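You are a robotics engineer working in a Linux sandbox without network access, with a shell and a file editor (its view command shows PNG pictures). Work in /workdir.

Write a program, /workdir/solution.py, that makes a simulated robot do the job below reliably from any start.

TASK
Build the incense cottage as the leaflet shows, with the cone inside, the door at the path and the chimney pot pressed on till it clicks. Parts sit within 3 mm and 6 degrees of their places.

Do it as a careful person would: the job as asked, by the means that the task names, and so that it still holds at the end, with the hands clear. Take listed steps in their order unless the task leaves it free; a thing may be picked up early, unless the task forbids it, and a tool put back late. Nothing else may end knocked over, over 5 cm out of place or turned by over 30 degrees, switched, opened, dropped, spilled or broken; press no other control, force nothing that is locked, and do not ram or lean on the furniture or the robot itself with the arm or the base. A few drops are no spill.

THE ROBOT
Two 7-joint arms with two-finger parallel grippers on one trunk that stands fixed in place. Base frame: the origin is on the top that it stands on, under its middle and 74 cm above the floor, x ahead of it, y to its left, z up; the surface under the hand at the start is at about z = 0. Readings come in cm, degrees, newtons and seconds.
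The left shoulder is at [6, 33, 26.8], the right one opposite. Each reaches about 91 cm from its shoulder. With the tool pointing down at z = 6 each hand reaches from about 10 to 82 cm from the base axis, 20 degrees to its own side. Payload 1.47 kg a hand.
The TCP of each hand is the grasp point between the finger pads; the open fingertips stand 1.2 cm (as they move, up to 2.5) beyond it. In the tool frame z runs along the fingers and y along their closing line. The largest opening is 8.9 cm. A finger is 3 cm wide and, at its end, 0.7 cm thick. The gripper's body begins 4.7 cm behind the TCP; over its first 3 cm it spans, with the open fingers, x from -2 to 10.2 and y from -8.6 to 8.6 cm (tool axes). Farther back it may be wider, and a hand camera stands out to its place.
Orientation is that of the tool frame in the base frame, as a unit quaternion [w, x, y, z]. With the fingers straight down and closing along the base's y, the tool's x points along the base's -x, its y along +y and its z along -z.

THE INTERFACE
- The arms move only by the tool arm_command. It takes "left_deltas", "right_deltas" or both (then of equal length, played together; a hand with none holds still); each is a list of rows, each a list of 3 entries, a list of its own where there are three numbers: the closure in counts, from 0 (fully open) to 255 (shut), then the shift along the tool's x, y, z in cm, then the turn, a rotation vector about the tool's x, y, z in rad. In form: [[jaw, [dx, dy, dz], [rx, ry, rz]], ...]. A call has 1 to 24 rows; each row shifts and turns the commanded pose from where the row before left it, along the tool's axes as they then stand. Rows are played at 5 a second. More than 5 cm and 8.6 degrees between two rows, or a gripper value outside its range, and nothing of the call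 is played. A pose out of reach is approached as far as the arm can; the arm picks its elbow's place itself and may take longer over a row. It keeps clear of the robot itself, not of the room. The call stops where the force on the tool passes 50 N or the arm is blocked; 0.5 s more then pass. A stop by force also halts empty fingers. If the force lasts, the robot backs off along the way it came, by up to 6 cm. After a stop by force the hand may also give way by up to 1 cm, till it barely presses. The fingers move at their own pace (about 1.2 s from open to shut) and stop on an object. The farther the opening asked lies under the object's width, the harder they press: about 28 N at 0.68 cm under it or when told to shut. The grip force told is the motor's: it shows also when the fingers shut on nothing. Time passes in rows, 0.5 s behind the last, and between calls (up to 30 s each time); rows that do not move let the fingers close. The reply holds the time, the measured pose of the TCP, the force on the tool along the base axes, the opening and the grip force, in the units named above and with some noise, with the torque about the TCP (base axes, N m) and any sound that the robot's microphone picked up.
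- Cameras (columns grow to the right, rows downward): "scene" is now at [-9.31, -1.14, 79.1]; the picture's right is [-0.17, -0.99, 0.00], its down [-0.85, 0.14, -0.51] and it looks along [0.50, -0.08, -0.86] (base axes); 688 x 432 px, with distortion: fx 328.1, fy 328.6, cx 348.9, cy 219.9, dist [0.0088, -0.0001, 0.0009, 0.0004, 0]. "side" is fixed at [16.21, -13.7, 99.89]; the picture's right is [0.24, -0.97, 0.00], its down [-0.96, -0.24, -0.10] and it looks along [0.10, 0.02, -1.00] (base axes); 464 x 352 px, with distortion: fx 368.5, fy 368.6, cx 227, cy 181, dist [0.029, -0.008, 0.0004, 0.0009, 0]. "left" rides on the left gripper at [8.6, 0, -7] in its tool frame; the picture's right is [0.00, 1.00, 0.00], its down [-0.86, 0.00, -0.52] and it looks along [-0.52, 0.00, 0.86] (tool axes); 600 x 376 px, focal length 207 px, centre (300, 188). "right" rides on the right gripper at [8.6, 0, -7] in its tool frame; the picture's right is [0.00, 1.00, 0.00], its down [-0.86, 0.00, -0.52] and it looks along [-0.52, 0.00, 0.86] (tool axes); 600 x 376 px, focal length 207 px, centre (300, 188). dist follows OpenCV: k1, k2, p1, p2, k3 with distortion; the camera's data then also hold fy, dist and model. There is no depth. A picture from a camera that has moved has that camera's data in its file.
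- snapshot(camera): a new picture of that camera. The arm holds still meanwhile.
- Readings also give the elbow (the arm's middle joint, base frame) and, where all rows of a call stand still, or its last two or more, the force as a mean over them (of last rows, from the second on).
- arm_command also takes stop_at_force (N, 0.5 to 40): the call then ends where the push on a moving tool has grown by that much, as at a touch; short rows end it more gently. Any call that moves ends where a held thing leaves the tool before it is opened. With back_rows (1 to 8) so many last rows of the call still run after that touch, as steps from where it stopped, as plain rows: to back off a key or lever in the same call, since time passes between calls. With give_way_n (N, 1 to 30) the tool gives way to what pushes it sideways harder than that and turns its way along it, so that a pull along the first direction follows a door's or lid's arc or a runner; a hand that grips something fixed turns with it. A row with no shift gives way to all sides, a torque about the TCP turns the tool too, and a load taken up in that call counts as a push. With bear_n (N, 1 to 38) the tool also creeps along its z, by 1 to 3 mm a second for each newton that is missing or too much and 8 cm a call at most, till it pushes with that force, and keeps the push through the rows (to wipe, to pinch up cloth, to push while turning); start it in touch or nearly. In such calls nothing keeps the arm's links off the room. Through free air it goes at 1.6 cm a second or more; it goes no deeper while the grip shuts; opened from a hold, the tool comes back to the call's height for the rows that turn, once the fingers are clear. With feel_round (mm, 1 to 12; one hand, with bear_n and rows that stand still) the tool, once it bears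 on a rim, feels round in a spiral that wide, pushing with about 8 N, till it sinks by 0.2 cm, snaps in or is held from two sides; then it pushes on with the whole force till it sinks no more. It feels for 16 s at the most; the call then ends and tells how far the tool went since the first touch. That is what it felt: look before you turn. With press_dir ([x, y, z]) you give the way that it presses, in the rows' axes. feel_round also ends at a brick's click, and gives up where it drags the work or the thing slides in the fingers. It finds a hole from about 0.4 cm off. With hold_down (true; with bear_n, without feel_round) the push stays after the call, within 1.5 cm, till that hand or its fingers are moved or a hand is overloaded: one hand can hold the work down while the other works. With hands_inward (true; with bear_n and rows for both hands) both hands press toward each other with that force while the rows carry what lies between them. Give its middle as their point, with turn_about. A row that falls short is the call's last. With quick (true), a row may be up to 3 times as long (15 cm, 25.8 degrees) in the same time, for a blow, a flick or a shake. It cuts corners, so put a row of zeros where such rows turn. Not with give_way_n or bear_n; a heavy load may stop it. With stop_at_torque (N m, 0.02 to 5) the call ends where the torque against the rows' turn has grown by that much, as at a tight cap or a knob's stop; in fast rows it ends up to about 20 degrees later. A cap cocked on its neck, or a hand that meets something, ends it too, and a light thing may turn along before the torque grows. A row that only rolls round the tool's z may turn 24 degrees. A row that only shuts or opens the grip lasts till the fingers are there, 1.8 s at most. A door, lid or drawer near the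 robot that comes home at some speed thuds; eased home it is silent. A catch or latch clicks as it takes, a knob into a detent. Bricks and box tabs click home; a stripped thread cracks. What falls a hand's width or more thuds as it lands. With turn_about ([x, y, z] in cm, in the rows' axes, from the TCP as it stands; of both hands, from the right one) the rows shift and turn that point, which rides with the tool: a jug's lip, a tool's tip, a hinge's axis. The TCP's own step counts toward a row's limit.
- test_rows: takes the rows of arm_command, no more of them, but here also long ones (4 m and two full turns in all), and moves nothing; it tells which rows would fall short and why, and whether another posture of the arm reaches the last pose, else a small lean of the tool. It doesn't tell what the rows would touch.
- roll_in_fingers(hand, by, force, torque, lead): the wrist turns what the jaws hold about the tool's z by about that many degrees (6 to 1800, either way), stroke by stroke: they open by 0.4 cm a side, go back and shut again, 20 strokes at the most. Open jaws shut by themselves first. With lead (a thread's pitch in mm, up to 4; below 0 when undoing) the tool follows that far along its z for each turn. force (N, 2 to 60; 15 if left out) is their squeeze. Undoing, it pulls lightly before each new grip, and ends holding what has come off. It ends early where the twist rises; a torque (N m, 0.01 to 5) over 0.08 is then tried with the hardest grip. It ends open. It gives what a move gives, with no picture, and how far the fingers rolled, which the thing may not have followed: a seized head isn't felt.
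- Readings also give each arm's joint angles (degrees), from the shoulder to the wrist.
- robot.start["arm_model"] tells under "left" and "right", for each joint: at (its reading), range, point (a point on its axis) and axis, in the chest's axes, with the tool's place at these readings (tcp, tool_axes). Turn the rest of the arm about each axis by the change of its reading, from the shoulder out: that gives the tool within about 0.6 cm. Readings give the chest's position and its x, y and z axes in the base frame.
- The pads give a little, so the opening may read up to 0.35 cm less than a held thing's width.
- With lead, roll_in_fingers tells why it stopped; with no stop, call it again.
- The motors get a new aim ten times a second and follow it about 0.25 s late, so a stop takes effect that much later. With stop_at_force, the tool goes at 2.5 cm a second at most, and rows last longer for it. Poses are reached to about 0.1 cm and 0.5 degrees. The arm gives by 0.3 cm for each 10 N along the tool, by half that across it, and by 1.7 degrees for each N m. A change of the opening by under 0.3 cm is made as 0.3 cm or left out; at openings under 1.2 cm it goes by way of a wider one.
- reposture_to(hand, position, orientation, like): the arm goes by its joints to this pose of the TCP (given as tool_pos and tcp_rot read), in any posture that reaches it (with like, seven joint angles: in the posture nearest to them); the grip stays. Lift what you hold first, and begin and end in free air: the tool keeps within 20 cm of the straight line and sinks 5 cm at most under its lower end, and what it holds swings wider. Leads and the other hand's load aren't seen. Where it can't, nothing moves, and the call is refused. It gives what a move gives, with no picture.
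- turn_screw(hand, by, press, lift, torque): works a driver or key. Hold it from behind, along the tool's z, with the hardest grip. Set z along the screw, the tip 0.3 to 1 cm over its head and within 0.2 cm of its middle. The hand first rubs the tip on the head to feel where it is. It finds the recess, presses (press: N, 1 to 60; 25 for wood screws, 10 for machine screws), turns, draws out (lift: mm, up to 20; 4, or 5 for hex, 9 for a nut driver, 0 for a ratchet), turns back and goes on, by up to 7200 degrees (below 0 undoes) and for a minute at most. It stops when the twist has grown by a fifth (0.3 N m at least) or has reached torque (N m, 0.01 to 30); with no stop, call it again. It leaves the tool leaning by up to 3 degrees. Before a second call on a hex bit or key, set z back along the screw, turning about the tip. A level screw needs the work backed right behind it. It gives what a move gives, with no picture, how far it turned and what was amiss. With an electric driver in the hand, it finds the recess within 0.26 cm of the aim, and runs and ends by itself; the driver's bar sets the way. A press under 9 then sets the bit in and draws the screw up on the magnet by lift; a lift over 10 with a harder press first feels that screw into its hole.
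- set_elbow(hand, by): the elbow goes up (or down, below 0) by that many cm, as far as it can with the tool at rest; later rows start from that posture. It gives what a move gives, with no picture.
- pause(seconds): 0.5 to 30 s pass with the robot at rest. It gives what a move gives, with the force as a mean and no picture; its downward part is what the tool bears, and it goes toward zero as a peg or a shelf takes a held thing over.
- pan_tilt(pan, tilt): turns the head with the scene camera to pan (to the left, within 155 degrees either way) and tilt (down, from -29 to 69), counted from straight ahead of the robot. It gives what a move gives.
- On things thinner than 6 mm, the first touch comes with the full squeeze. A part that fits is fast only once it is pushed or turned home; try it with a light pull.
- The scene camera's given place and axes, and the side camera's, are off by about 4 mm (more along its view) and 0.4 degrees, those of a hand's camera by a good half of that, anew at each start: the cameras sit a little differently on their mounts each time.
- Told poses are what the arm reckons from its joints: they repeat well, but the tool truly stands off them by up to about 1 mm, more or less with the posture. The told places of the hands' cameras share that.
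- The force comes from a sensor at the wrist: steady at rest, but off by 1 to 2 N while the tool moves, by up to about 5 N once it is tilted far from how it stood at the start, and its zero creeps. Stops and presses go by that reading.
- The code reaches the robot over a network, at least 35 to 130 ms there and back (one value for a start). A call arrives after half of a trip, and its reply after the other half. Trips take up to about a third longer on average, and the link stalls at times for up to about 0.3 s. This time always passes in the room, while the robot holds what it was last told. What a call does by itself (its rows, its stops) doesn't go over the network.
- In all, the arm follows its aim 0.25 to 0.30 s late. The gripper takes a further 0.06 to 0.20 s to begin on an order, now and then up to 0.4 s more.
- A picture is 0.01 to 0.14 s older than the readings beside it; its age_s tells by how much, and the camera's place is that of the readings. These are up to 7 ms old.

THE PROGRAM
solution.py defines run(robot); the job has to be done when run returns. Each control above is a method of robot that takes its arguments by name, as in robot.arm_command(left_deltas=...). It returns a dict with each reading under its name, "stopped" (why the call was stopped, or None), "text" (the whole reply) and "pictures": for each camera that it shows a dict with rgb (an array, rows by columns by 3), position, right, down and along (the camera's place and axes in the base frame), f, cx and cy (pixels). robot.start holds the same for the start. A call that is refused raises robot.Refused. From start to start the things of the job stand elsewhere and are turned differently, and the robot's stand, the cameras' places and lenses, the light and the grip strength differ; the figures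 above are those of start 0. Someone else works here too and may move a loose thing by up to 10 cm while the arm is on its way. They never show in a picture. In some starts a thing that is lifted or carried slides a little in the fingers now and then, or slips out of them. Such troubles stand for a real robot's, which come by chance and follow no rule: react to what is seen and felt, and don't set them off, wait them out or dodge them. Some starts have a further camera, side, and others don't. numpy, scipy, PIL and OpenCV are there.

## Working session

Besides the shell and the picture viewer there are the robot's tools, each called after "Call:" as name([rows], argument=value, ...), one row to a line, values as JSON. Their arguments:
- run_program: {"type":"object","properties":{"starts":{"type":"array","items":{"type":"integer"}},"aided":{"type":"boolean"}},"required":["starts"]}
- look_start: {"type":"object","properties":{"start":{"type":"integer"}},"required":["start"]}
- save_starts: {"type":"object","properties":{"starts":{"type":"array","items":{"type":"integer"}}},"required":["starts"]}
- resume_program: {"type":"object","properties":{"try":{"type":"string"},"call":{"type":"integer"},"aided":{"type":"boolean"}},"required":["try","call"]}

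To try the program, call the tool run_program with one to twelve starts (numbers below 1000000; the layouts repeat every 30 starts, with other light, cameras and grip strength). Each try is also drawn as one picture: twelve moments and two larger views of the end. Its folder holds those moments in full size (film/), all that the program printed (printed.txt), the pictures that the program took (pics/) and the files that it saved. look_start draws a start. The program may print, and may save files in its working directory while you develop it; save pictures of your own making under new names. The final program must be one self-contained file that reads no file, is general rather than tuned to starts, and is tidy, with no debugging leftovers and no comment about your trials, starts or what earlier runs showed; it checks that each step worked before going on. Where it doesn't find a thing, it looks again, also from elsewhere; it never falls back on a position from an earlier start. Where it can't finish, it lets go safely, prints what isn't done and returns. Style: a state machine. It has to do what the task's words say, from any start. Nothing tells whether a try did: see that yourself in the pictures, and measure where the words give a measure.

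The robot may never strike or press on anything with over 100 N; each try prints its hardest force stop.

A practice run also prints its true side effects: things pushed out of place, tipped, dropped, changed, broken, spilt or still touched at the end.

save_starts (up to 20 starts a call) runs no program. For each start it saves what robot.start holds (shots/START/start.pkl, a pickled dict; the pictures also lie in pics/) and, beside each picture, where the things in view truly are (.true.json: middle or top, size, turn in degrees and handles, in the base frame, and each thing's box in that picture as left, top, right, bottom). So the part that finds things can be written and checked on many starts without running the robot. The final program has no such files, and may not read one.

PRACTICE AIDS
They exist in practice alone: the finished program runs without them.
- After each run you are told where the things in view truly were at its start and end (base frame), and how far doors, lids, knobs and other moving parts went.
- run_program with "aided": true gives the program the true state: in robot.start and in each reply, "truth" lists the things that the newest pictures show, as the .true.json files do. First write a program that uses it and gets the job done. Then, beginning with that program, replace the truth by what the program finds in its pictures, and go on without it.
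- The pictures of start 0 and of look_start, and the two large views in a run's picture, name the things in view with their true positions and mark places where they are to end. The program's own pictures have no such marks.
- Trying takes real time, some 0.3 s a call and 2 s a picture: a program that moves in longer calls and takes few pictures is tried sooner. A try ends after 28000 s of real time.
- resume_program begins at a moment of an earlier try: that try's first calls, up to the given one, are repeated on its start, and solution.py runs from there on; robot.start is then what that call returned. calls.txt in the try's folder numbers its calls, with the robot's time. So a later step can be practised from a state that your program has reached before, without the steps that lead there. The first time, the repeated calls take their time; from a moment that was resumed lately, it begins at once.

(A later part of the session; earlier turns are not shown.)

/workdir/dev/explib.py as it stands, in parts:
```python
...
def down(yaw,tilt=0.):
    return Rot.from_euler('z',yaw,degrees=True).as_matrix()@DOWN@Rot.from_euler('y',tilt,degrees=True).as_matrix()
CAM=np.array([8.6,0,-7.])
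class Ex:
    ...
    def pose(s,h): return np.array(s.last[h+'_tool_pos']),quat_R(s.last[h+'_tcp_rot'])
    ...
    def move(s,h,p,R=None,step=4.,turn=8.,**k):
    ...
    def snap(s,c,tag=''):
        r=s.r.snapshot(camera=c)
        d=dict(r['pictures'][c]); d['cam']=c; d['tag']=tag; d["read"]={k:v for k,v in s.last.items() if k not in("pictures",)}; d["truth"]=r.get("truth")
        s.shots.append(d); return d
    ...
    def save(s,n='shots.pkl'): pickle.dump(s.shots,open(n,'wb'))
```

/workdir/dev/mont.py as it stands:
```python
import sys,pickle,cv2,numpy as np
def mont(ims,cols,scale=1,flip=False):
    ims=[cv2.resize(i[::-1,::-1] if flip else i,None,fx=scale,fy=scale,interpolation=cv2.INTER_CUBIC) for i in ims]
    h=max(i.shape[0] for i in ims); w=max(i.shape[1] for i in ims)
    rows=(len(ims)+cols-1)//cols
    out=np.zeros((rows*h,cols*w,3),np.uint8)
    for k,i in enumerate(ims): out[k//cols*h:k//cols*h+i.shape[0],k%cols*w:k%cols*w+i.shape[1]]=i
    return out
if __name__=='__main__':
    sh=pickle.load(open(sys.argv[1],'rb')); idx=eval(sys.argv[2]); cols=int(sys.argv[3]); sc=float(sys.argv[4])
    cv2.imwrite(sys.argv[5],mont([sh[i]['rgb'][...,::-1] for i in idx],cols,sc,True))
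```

View /workdir/view/a.png

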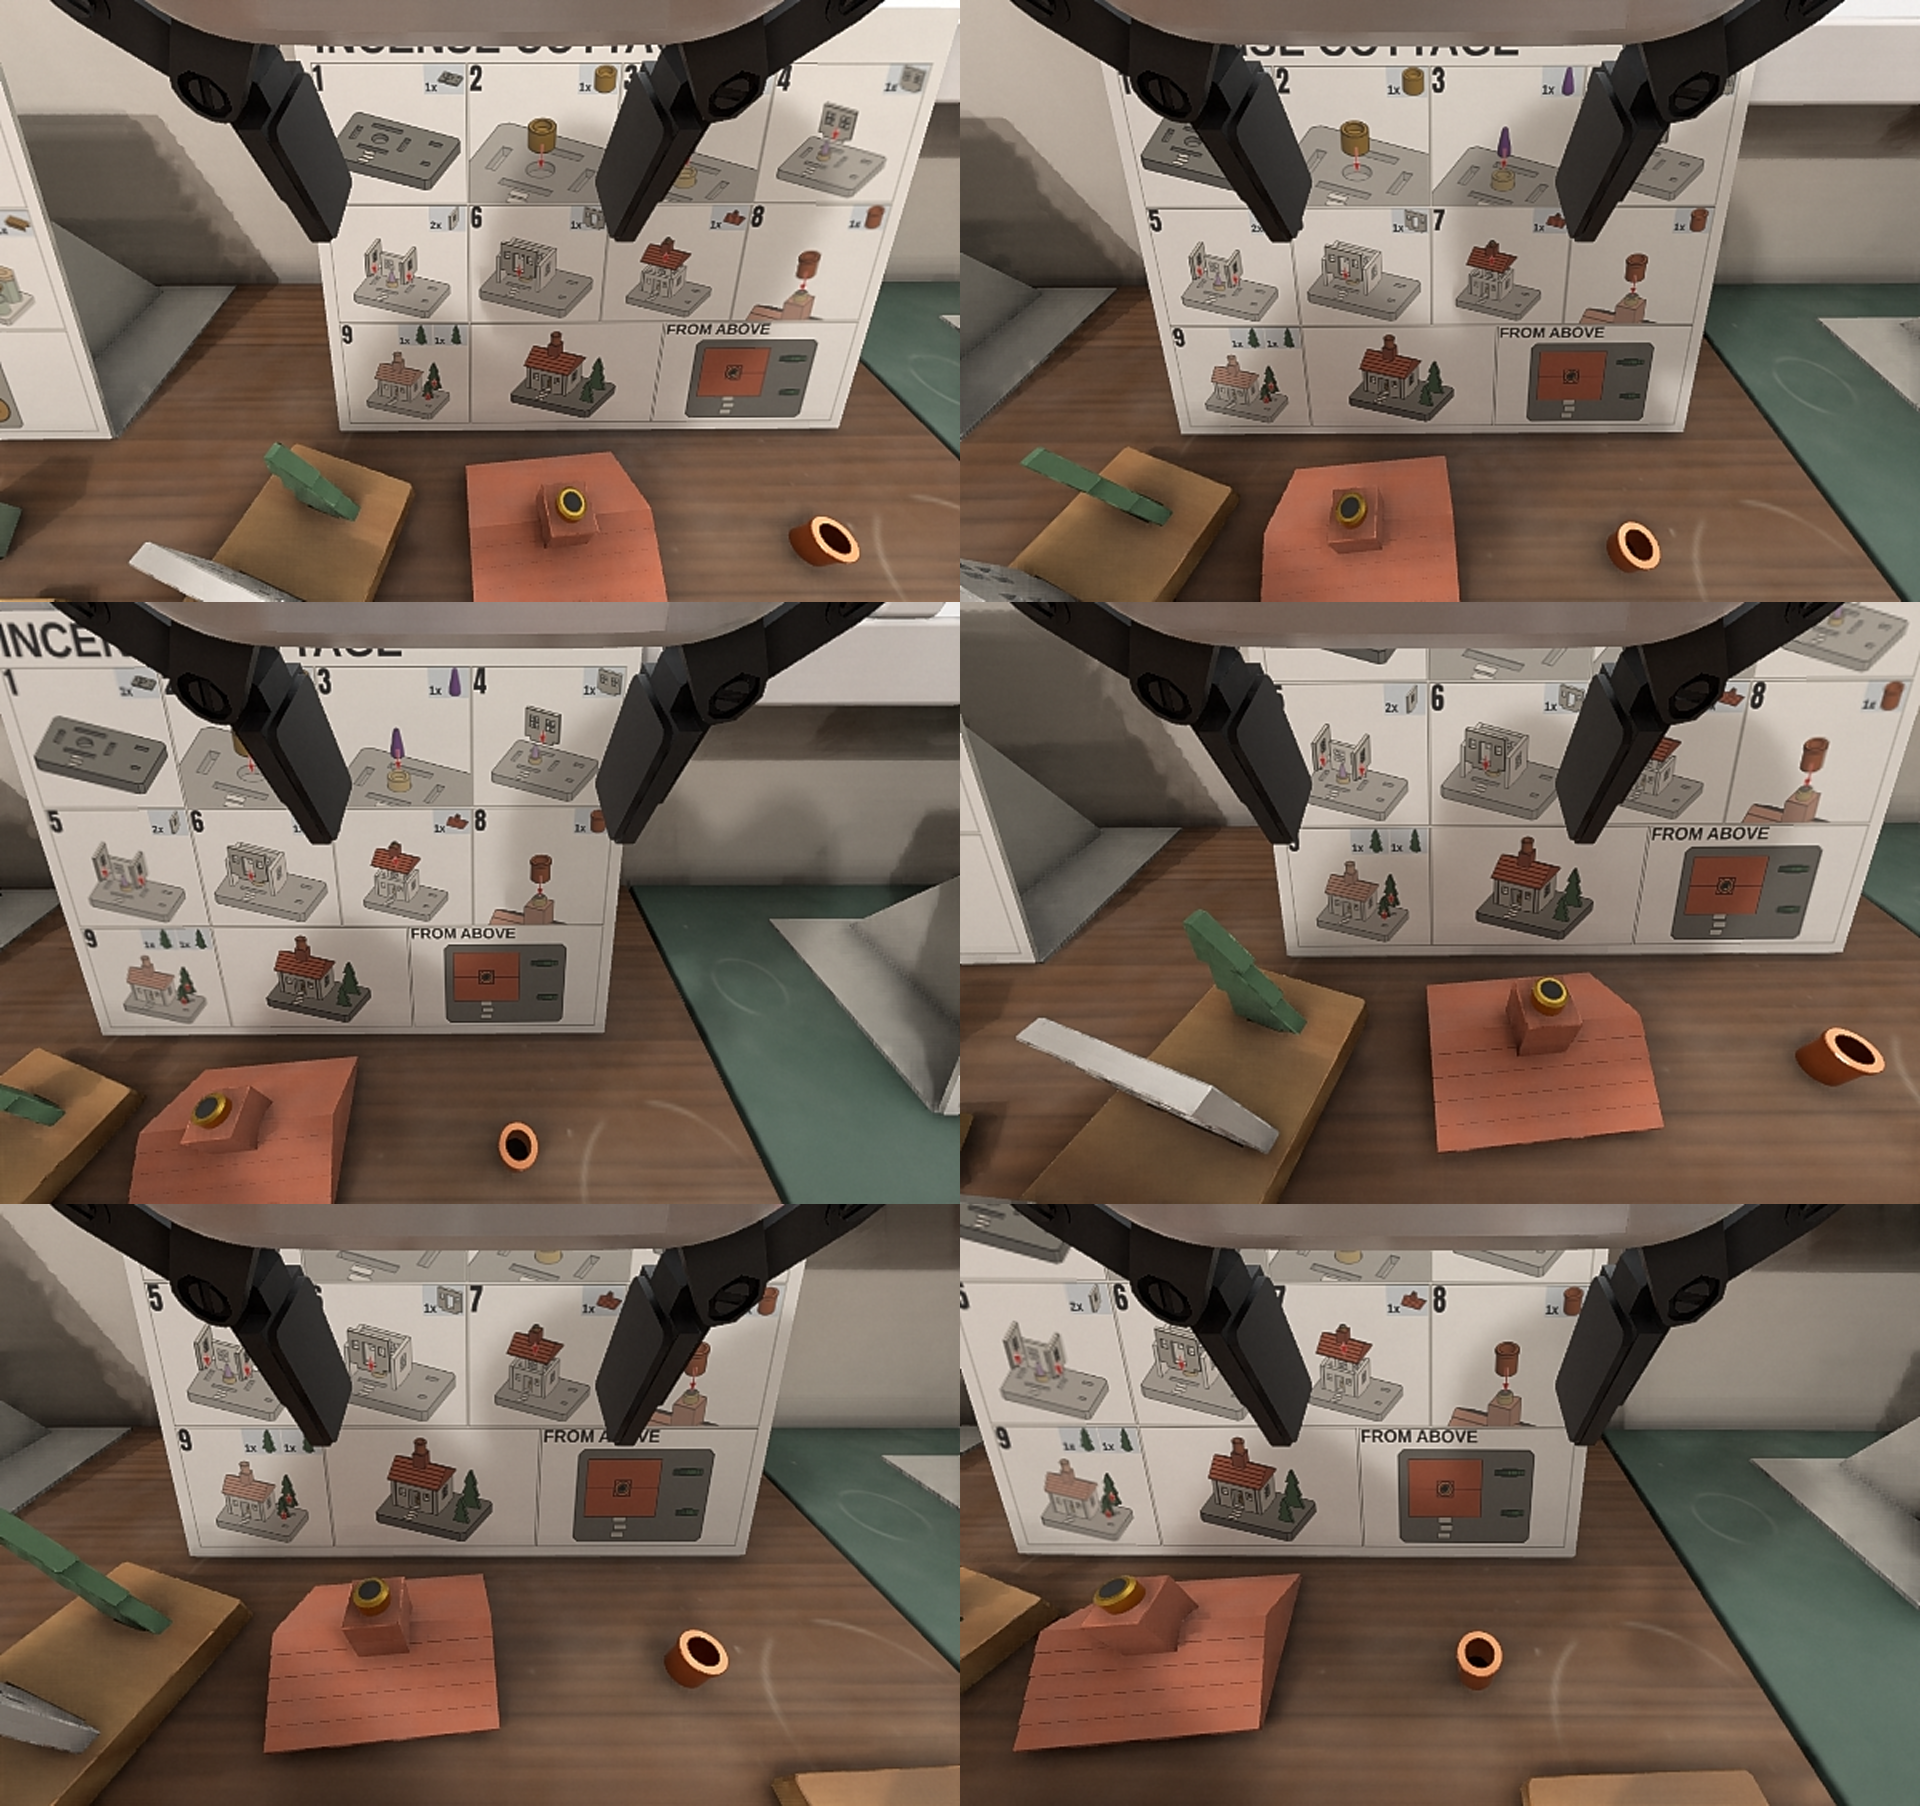

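View /workdir/view/b.png

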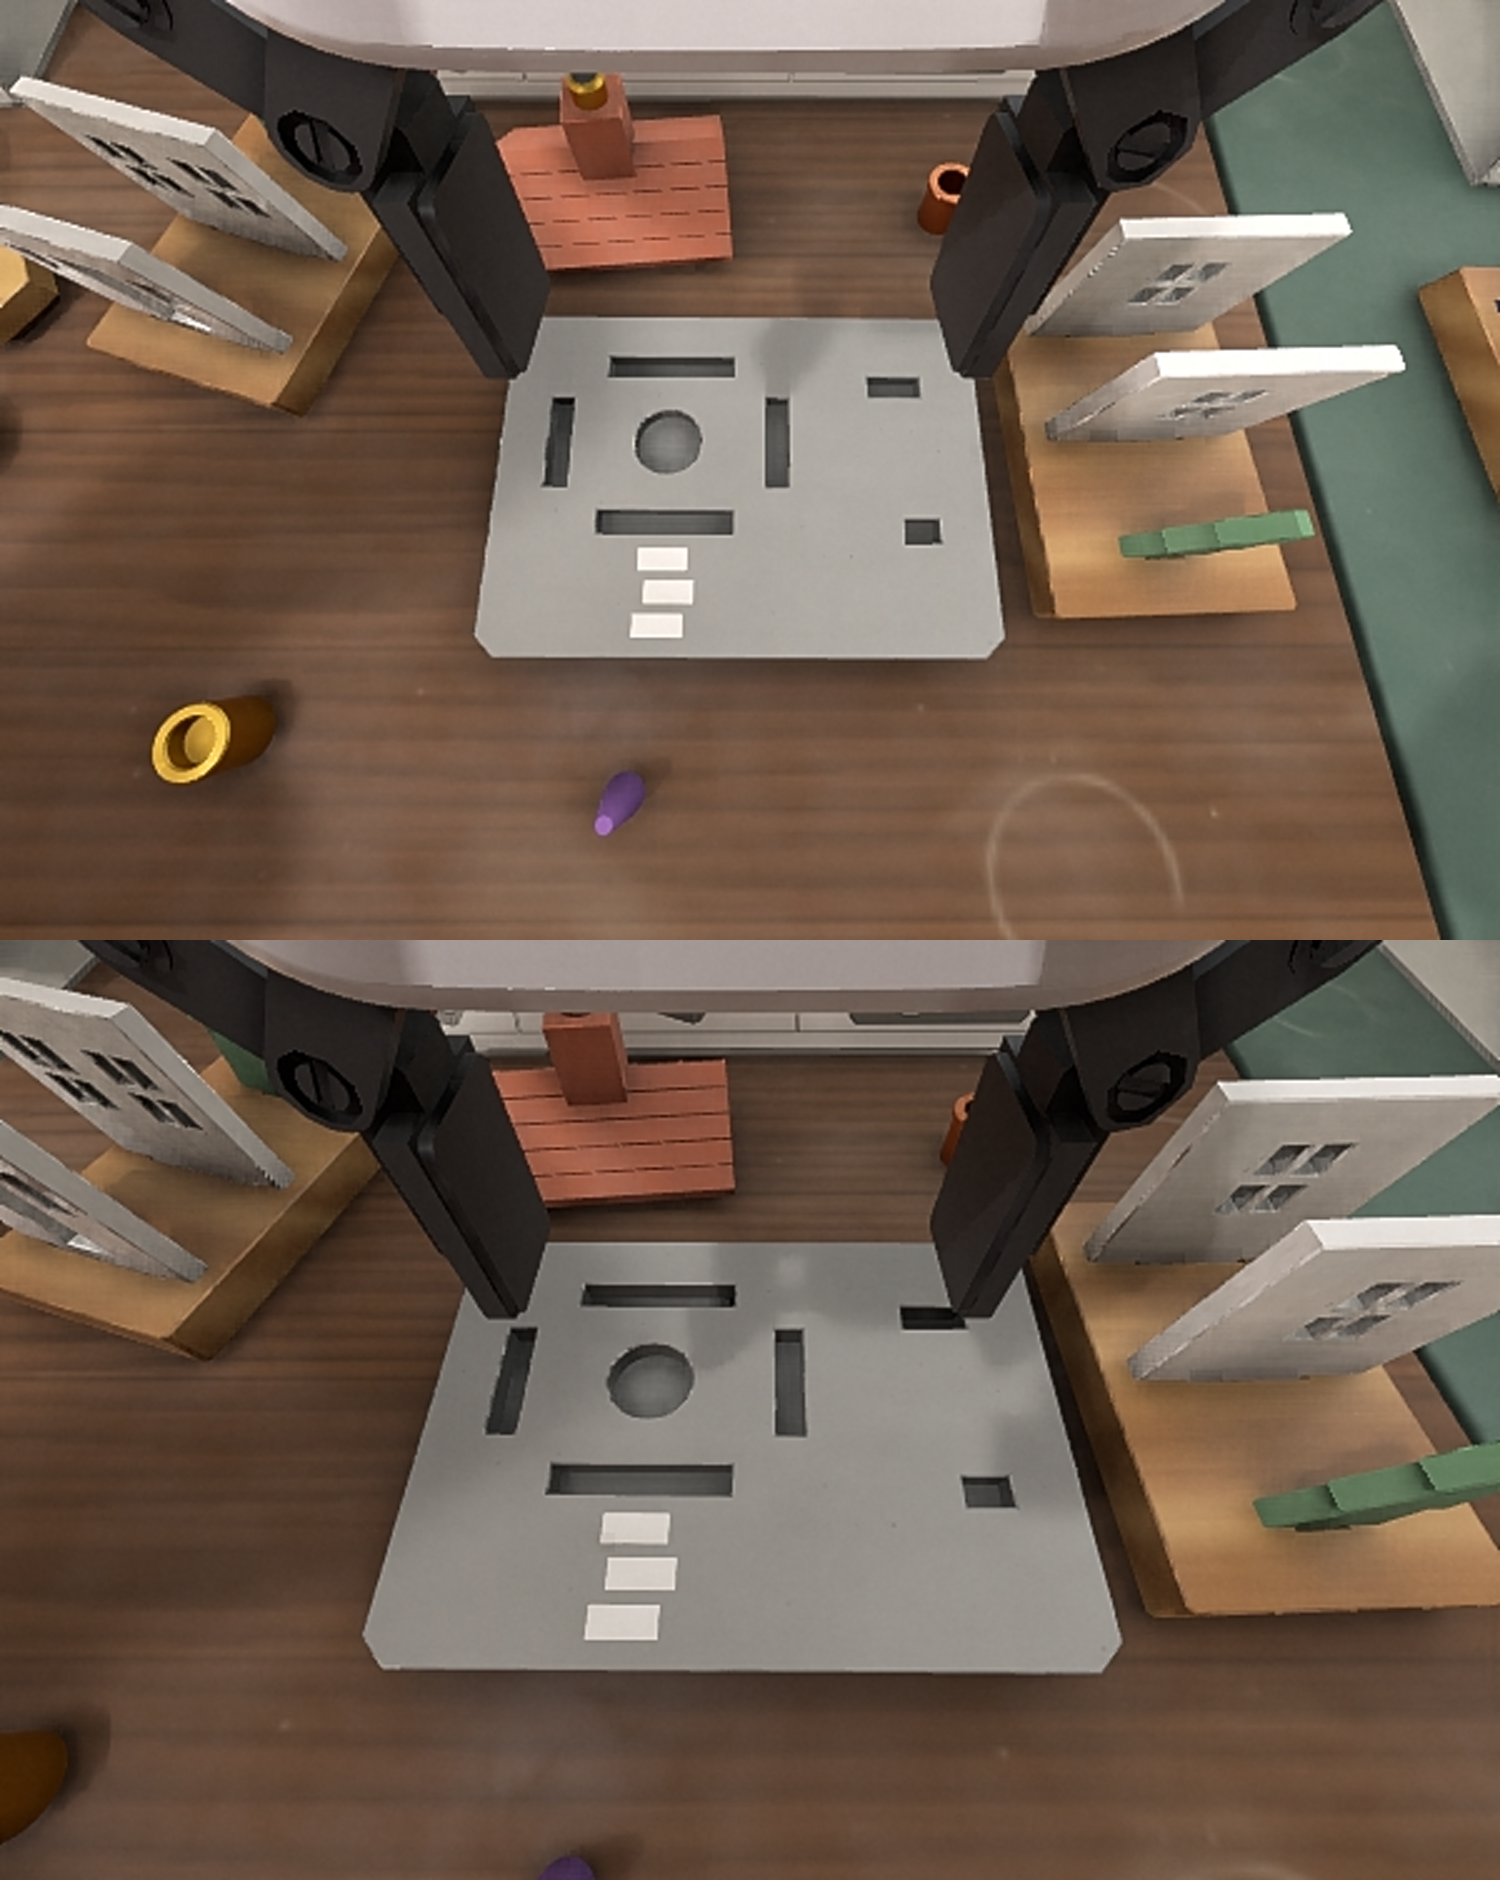

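```bash
cd /workdir && cat dev/explib.py > solution.py; cat >> solution.py <<'E'
def run(robot):
    e=Ex(robot)
    def look(h,t,d,yaw,pitch,tag,up=None):
        R=down(yaw,31.06-pitch)
        al=R@np.array([-0.5159,0,0.8566])
        p=np.array(t)-d*al-R@CAM
        if up:
            q=e.pose(h)[0].copy(); q[2]=max(q[2],up); e.move(h,q)
            e.move(h,[p[0],p[1],max(up,p[2])],R)
        e.move(h,p,R); e.last=robot.pause(seconds=0.5); e.snap(h,tag)
    # right arm out of the way first
    e.move('right',[35,-50,33],down(0))
    B=[32.2,-12,2.4]
    look('left',B,22,0,31,'base',22)
    look('left',B,22,45,31,'base')
    look('left',B,22,90,31,'base')
    look('left',B,22,-45,31,'base')
    look('left',B,22,0,10,'base')
    look('left',[32.2,-10.5,2.4],14,0,25,'base')
    look('left',[32.2,-20,2.4],15,0,25,'base')
    look('left',[21.7,6.9,1.1],13,0,31,'cup',20)
    look('left',[21.7,6.9,1.1],14,60,55,'cup')
    look('left',[19.3,-9.2,1.7],13,0,31,'cone',16)
    look('left',[19.3,-9.2,1.7],14,-20,60,'cone')
    look('left',[39.6,11.2,5],19,-18,60,'door',22)
    look('left',[39.6,11.2,5],19,-18,40,'door')
    look('left',[44.6,9.7,5],20,72,31,'rack',22)
    look('left',[44.6,9.7,5],21,130,45,'rack')
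    look('left',[46.6,9.7,5],22,162,40,'rack')
    look('left',[48.2,-7.3,4],17,0,40,'roof',24)
    look('left',[48.2,-7.3,4],18,90,50,'roof',24)
    look('left',[47.3,-24.5,1.3],13,0,31,'pot',22)
    e.move('left',[45,-20,22],down(0))
    # leaflet close
    for y,z in [(-2,21),(-12,21),(-22,21),(-22,12),(-12,13),(-2,14)]:
        x=52.5+0.42*z
        e.move('left',[x-4,y,z],down(0,-25)); e.last=robot.pause(seconds=0.5); e.snap('left','leaf')
    e.move('left',[45,-2,25],down(0))
    e.move('left',[30,35,30],down(0))
    look('right',[34.3,-31.5,5],20,0,35,'panel',22)
    look('right',[34.3,-31.5,5],20,60,45,'panel')
    look('right',[34.3,-31.5,5],20,90,31,'panel')
    look('right',[36.3,-31.5,5],20,140,45,'panel')
    look('right',[47.3,-24.5,1.3],14,90,55,'pot',22)
    e.save()
E
```

```text
(no output)
```

Call:
run_program(starts=[0])

```text
start 0: the program ran to its end; ended at 134 s after 114 calls; force stops 0; side effects: none; picture: runs/006_start0/film.png
truly, at the start (base frame, cm): cottage base middle [32.2, -13.9, 1.2], turned -90.0 degrees; door wall middle [39.6, 11.2, 4.9], turned -108.0 degrees; two-window wall middle [44.6, 9.7, 4.9], turned -108.0 degrees; end wall middle [34.3, -31.5, 4.9], turned -88.0 degrees; end wall middle [39.5, -31.3, 4.9], turned -88.0 degrees; tall fir middle [49.5, 8.1, 6.0], turned -108.0 degrees; short fir middle [29.1, -31.6, 4.5], turned -88.0 degrees; burner cup middle [21.7, 6.9, 1.1], turned 156.0 degrees; incense cone middle [19.3, -9.2, 1.7], turned -142.0 degrees; cottage roof middle [48.2, -7.3, 3.6], turned -85.0 degrees; chimney pot middle [47.3, -24.5, 1.3], turned 158.0 degrees; cottage leaflet middle [64.9, -11.6, 13.3], turned -90.0 degrees; mould divider middle [40.4, -53.5,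 4.7], turned -90.0 degrees; mould divider middle [35.8, -53.5, 4.7], turned -90.0 degrees; panel rack middle [34.3, -31.5, 1.0], turned -88.0 degrees; mould divider middle [31.2, -53.5, 4.7], turned -90.0 degrees
truly, at the end (base frame, cm): cottage base middle [32.2, -13.9, 1.2], turned -90.0 degrees; door wall middle [39.6, 11.2, 4.9], turned -108.0 degrees; two-window wall middle [44.6, 9.7, 4.9], turned -108.0 degrees; end wall middle [34.3, -31.5, 4.9], turned -88.0 degrees; end wall middle [39.5, -31.3, 4.9], turned -88.0 degrees; tall fir middle [49.5, 8.1, 6.0], turned -108.0 degrees; short fir middle [29.1, -31.6, 4.5], turned -88.0 degrees; burner cup middle [21.7, 6.9, 1.1], turned 156.0 degrees; incense cone middle [19.3, -9.2, 1.7], turned -142.0 degrees; cottage roof middle [48.2, -7.3, 3.6], turned -85.0 degrees; chimney pot middle [47.3, -24.5, 1.3], turned 158.0 degrees; panel rack middle [34.3, -31.5, 1.0], turned -88.0 degrees; cottage leaflet middle [64.9, -11.6, 13.3], turned -90.0 degrees; mould divider middle [40.4, -53.5, 4.7], turned -90.0 degrees; cotton jar middle [37.0, 32.5, 2.5], turned -90.0 degrees; soap grid middle [26.5, 30.5, 1.1], turned -90.0 degrees
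[ 57.32 -12.    21.  ] err [ 0.09 -0.1  -0.14] [0.46 0.15 0.57] None J [50.1, 31.2, -5.4, 84.2, -20.3, 49.2, -122.5] F [-0.3, -0.2, 1.3] t 96.4 []
move left [ 57.32 -22.    21.  ] err [0.04 0.19 0.15] [-0.11  0.04 -0.02] None J [53.7, 50.4, -3.2, 51.8, -19.0, 63.1, -121.5] F [-0.3, 0.3, 0.8] t 99.7 []
move left [ 53.54 -22.    12.  ] err [ 0.02 -0.04 -0.09] [0.   0.04 0.  ] None J [58.0, 48.2, -6.2, 70.4, -20.8, 48.5, -113.5] F [-0.5, -0.1, 1.2] t 103.0 []
move left [ 53.96 -12.    13.  ] err [-0.08 -0.01  0.02] [-0.2   0.04 -0.16] None J [53.2, 31.5, -7.0, 96.9, -24.4, 37.0, -114.7] F [-0.6, -0.2, 0.8] t 105.4 []
move left [54.38 -2.   14.  ] err [0.   0.03 0.02] [-0.09 -0.18 -0.14] None J [46.7, 19.2, -8.4, 114.6, -27.0, 29.2, -119.0] F [-0.8, 0.2, 1.3] t 107.9 []
move left [45. -2. 25.] err [-0.09  0.   -0.04] [-0.11 -0.23  0.  ] None J [41.0, 9.4, 1.1, 102.0, -0.3, 68.5, -137.8] F [-0.1, 0.4, 0.2] t 110.5 []
move left [30. 35. 30.] err [ 0.07 -0.05  0.13] [0.23 0.11 0.  ] None J [28.9, -52.7, -21.2, 142.5, -16.8, 88.5, -163.8] F [0.2, -0.3, -0.2] t 113.5 []
move right [ 34.94 -49.97  33.  ] err [0.   0.   0.01] [0. 0. 0.] None J [-55.3, -29.9, 18.9, 126.3, 9.4, 82.4, 139.9] F [0.5, 0.1, 0.0] t 114.4 []
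move right [ 31.89 -31.5   22.  ] err [ 0.01 -0.04 -0.04] [-0.22  0.39 -0.24] None J [-37.8, -57.2, 33.1, 155.6, 29.3, 75.0, 155.4] F [0.1, -0.1, 0.0] t 116.2 []
move right [ 31.89 -31.5   14.99] err [-0.01  0.02  0.01] [ 0.33 -0.42  0.36] None J [-35.3, -53.6, 39.6, 165.0, 36.7, 61.8, 153.7] F [0.4, 0.0, -0.2] t 117.4 []
move right [ 32.25 -35.06  14.42] err [ 0.05  0.07 -0.05] [-0.17 -0.08 -0.07] None J [-27.8, -42.0, 14.9, 166.8, 29.3, 54.3, 86.3] F [0.5, 0.3, 0.0] t 120.9 []
move right [ 34.3  -33.21  15.13] err [ 0.01 -0.07  0.11] [0.06 0.32 0.16] None J [-23.6, -34.8, 23.3, 158.8, 15.9, 55.0, 76.4] F [0.5, 0.0, -0.2] t 123.8 []
move right [ 39.45 -34.14  14.42] err [0.05 0.07 0.07] [-0.12 -0.22  0.21] None J [-18.7, -10.6, 12.0, 141.2, 10.9, 61.3, 26.4] F [0.9, 0.3, 0.3] t 127.0 []
move right [ 39.47 -34.08  22.  ] err [ 0.01 -0.04  0.  ] [-0.11  0.04  0.01] None J [-18.6, -16.7, 10.8, 133.6, 10.5, 74.6, 27.6] F [0.6, -0.2, 0.1] t 129.3 []
move right [ 47.3  -25.27  22.  ] err [-0.05  0.04  0.07] [0.22 0.11 0.27] None J [-17.7, -9.1, 16.0, 129.9, 30.1, 63.5, 73.0] F [0.4, 0.4, 0.5] t 131.3 []
move right [ 47.3  -25.27   6.42] err [ 0.03 -0.02  0.02] [-0.18  0.1  -0.06] None J [-15.2, 9.0, 17.3, 138.6, 36.1, 37.8, 62.3] F [0.4, 0.4, 0.6] t 132.8 []
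```

```bash
cd /workdir; python3 dev/mont.py runs/006_start0/shots.pkl "[7,8,9,10,11,12]" 2 1.5 view/a.png; python3 dev/mont.py runs/006_start0/shots.pkl "[13,14,15,16,17,18]" 2 1.5 view/b.png;  python3 dev/mont.py runs/006_start0/shots.pkl "[25,26,27,28,29,2]" 2 1.5 view/c.png; python3 - <<'E'
import pickle,cv2,sys
sys.path.insert(0,'dev')
from mont import mont
sh=pickle.load(open('runs/006_start0/shots.pkl','rb'))
cv2.imwrite('view/d.png',mont([sh[i]['rgb'][::-1,::-1,::-1][30:260,120:480] for i in (19,20,21,24,23,22)],2,2.5))
E
```

```text
(no output)
```

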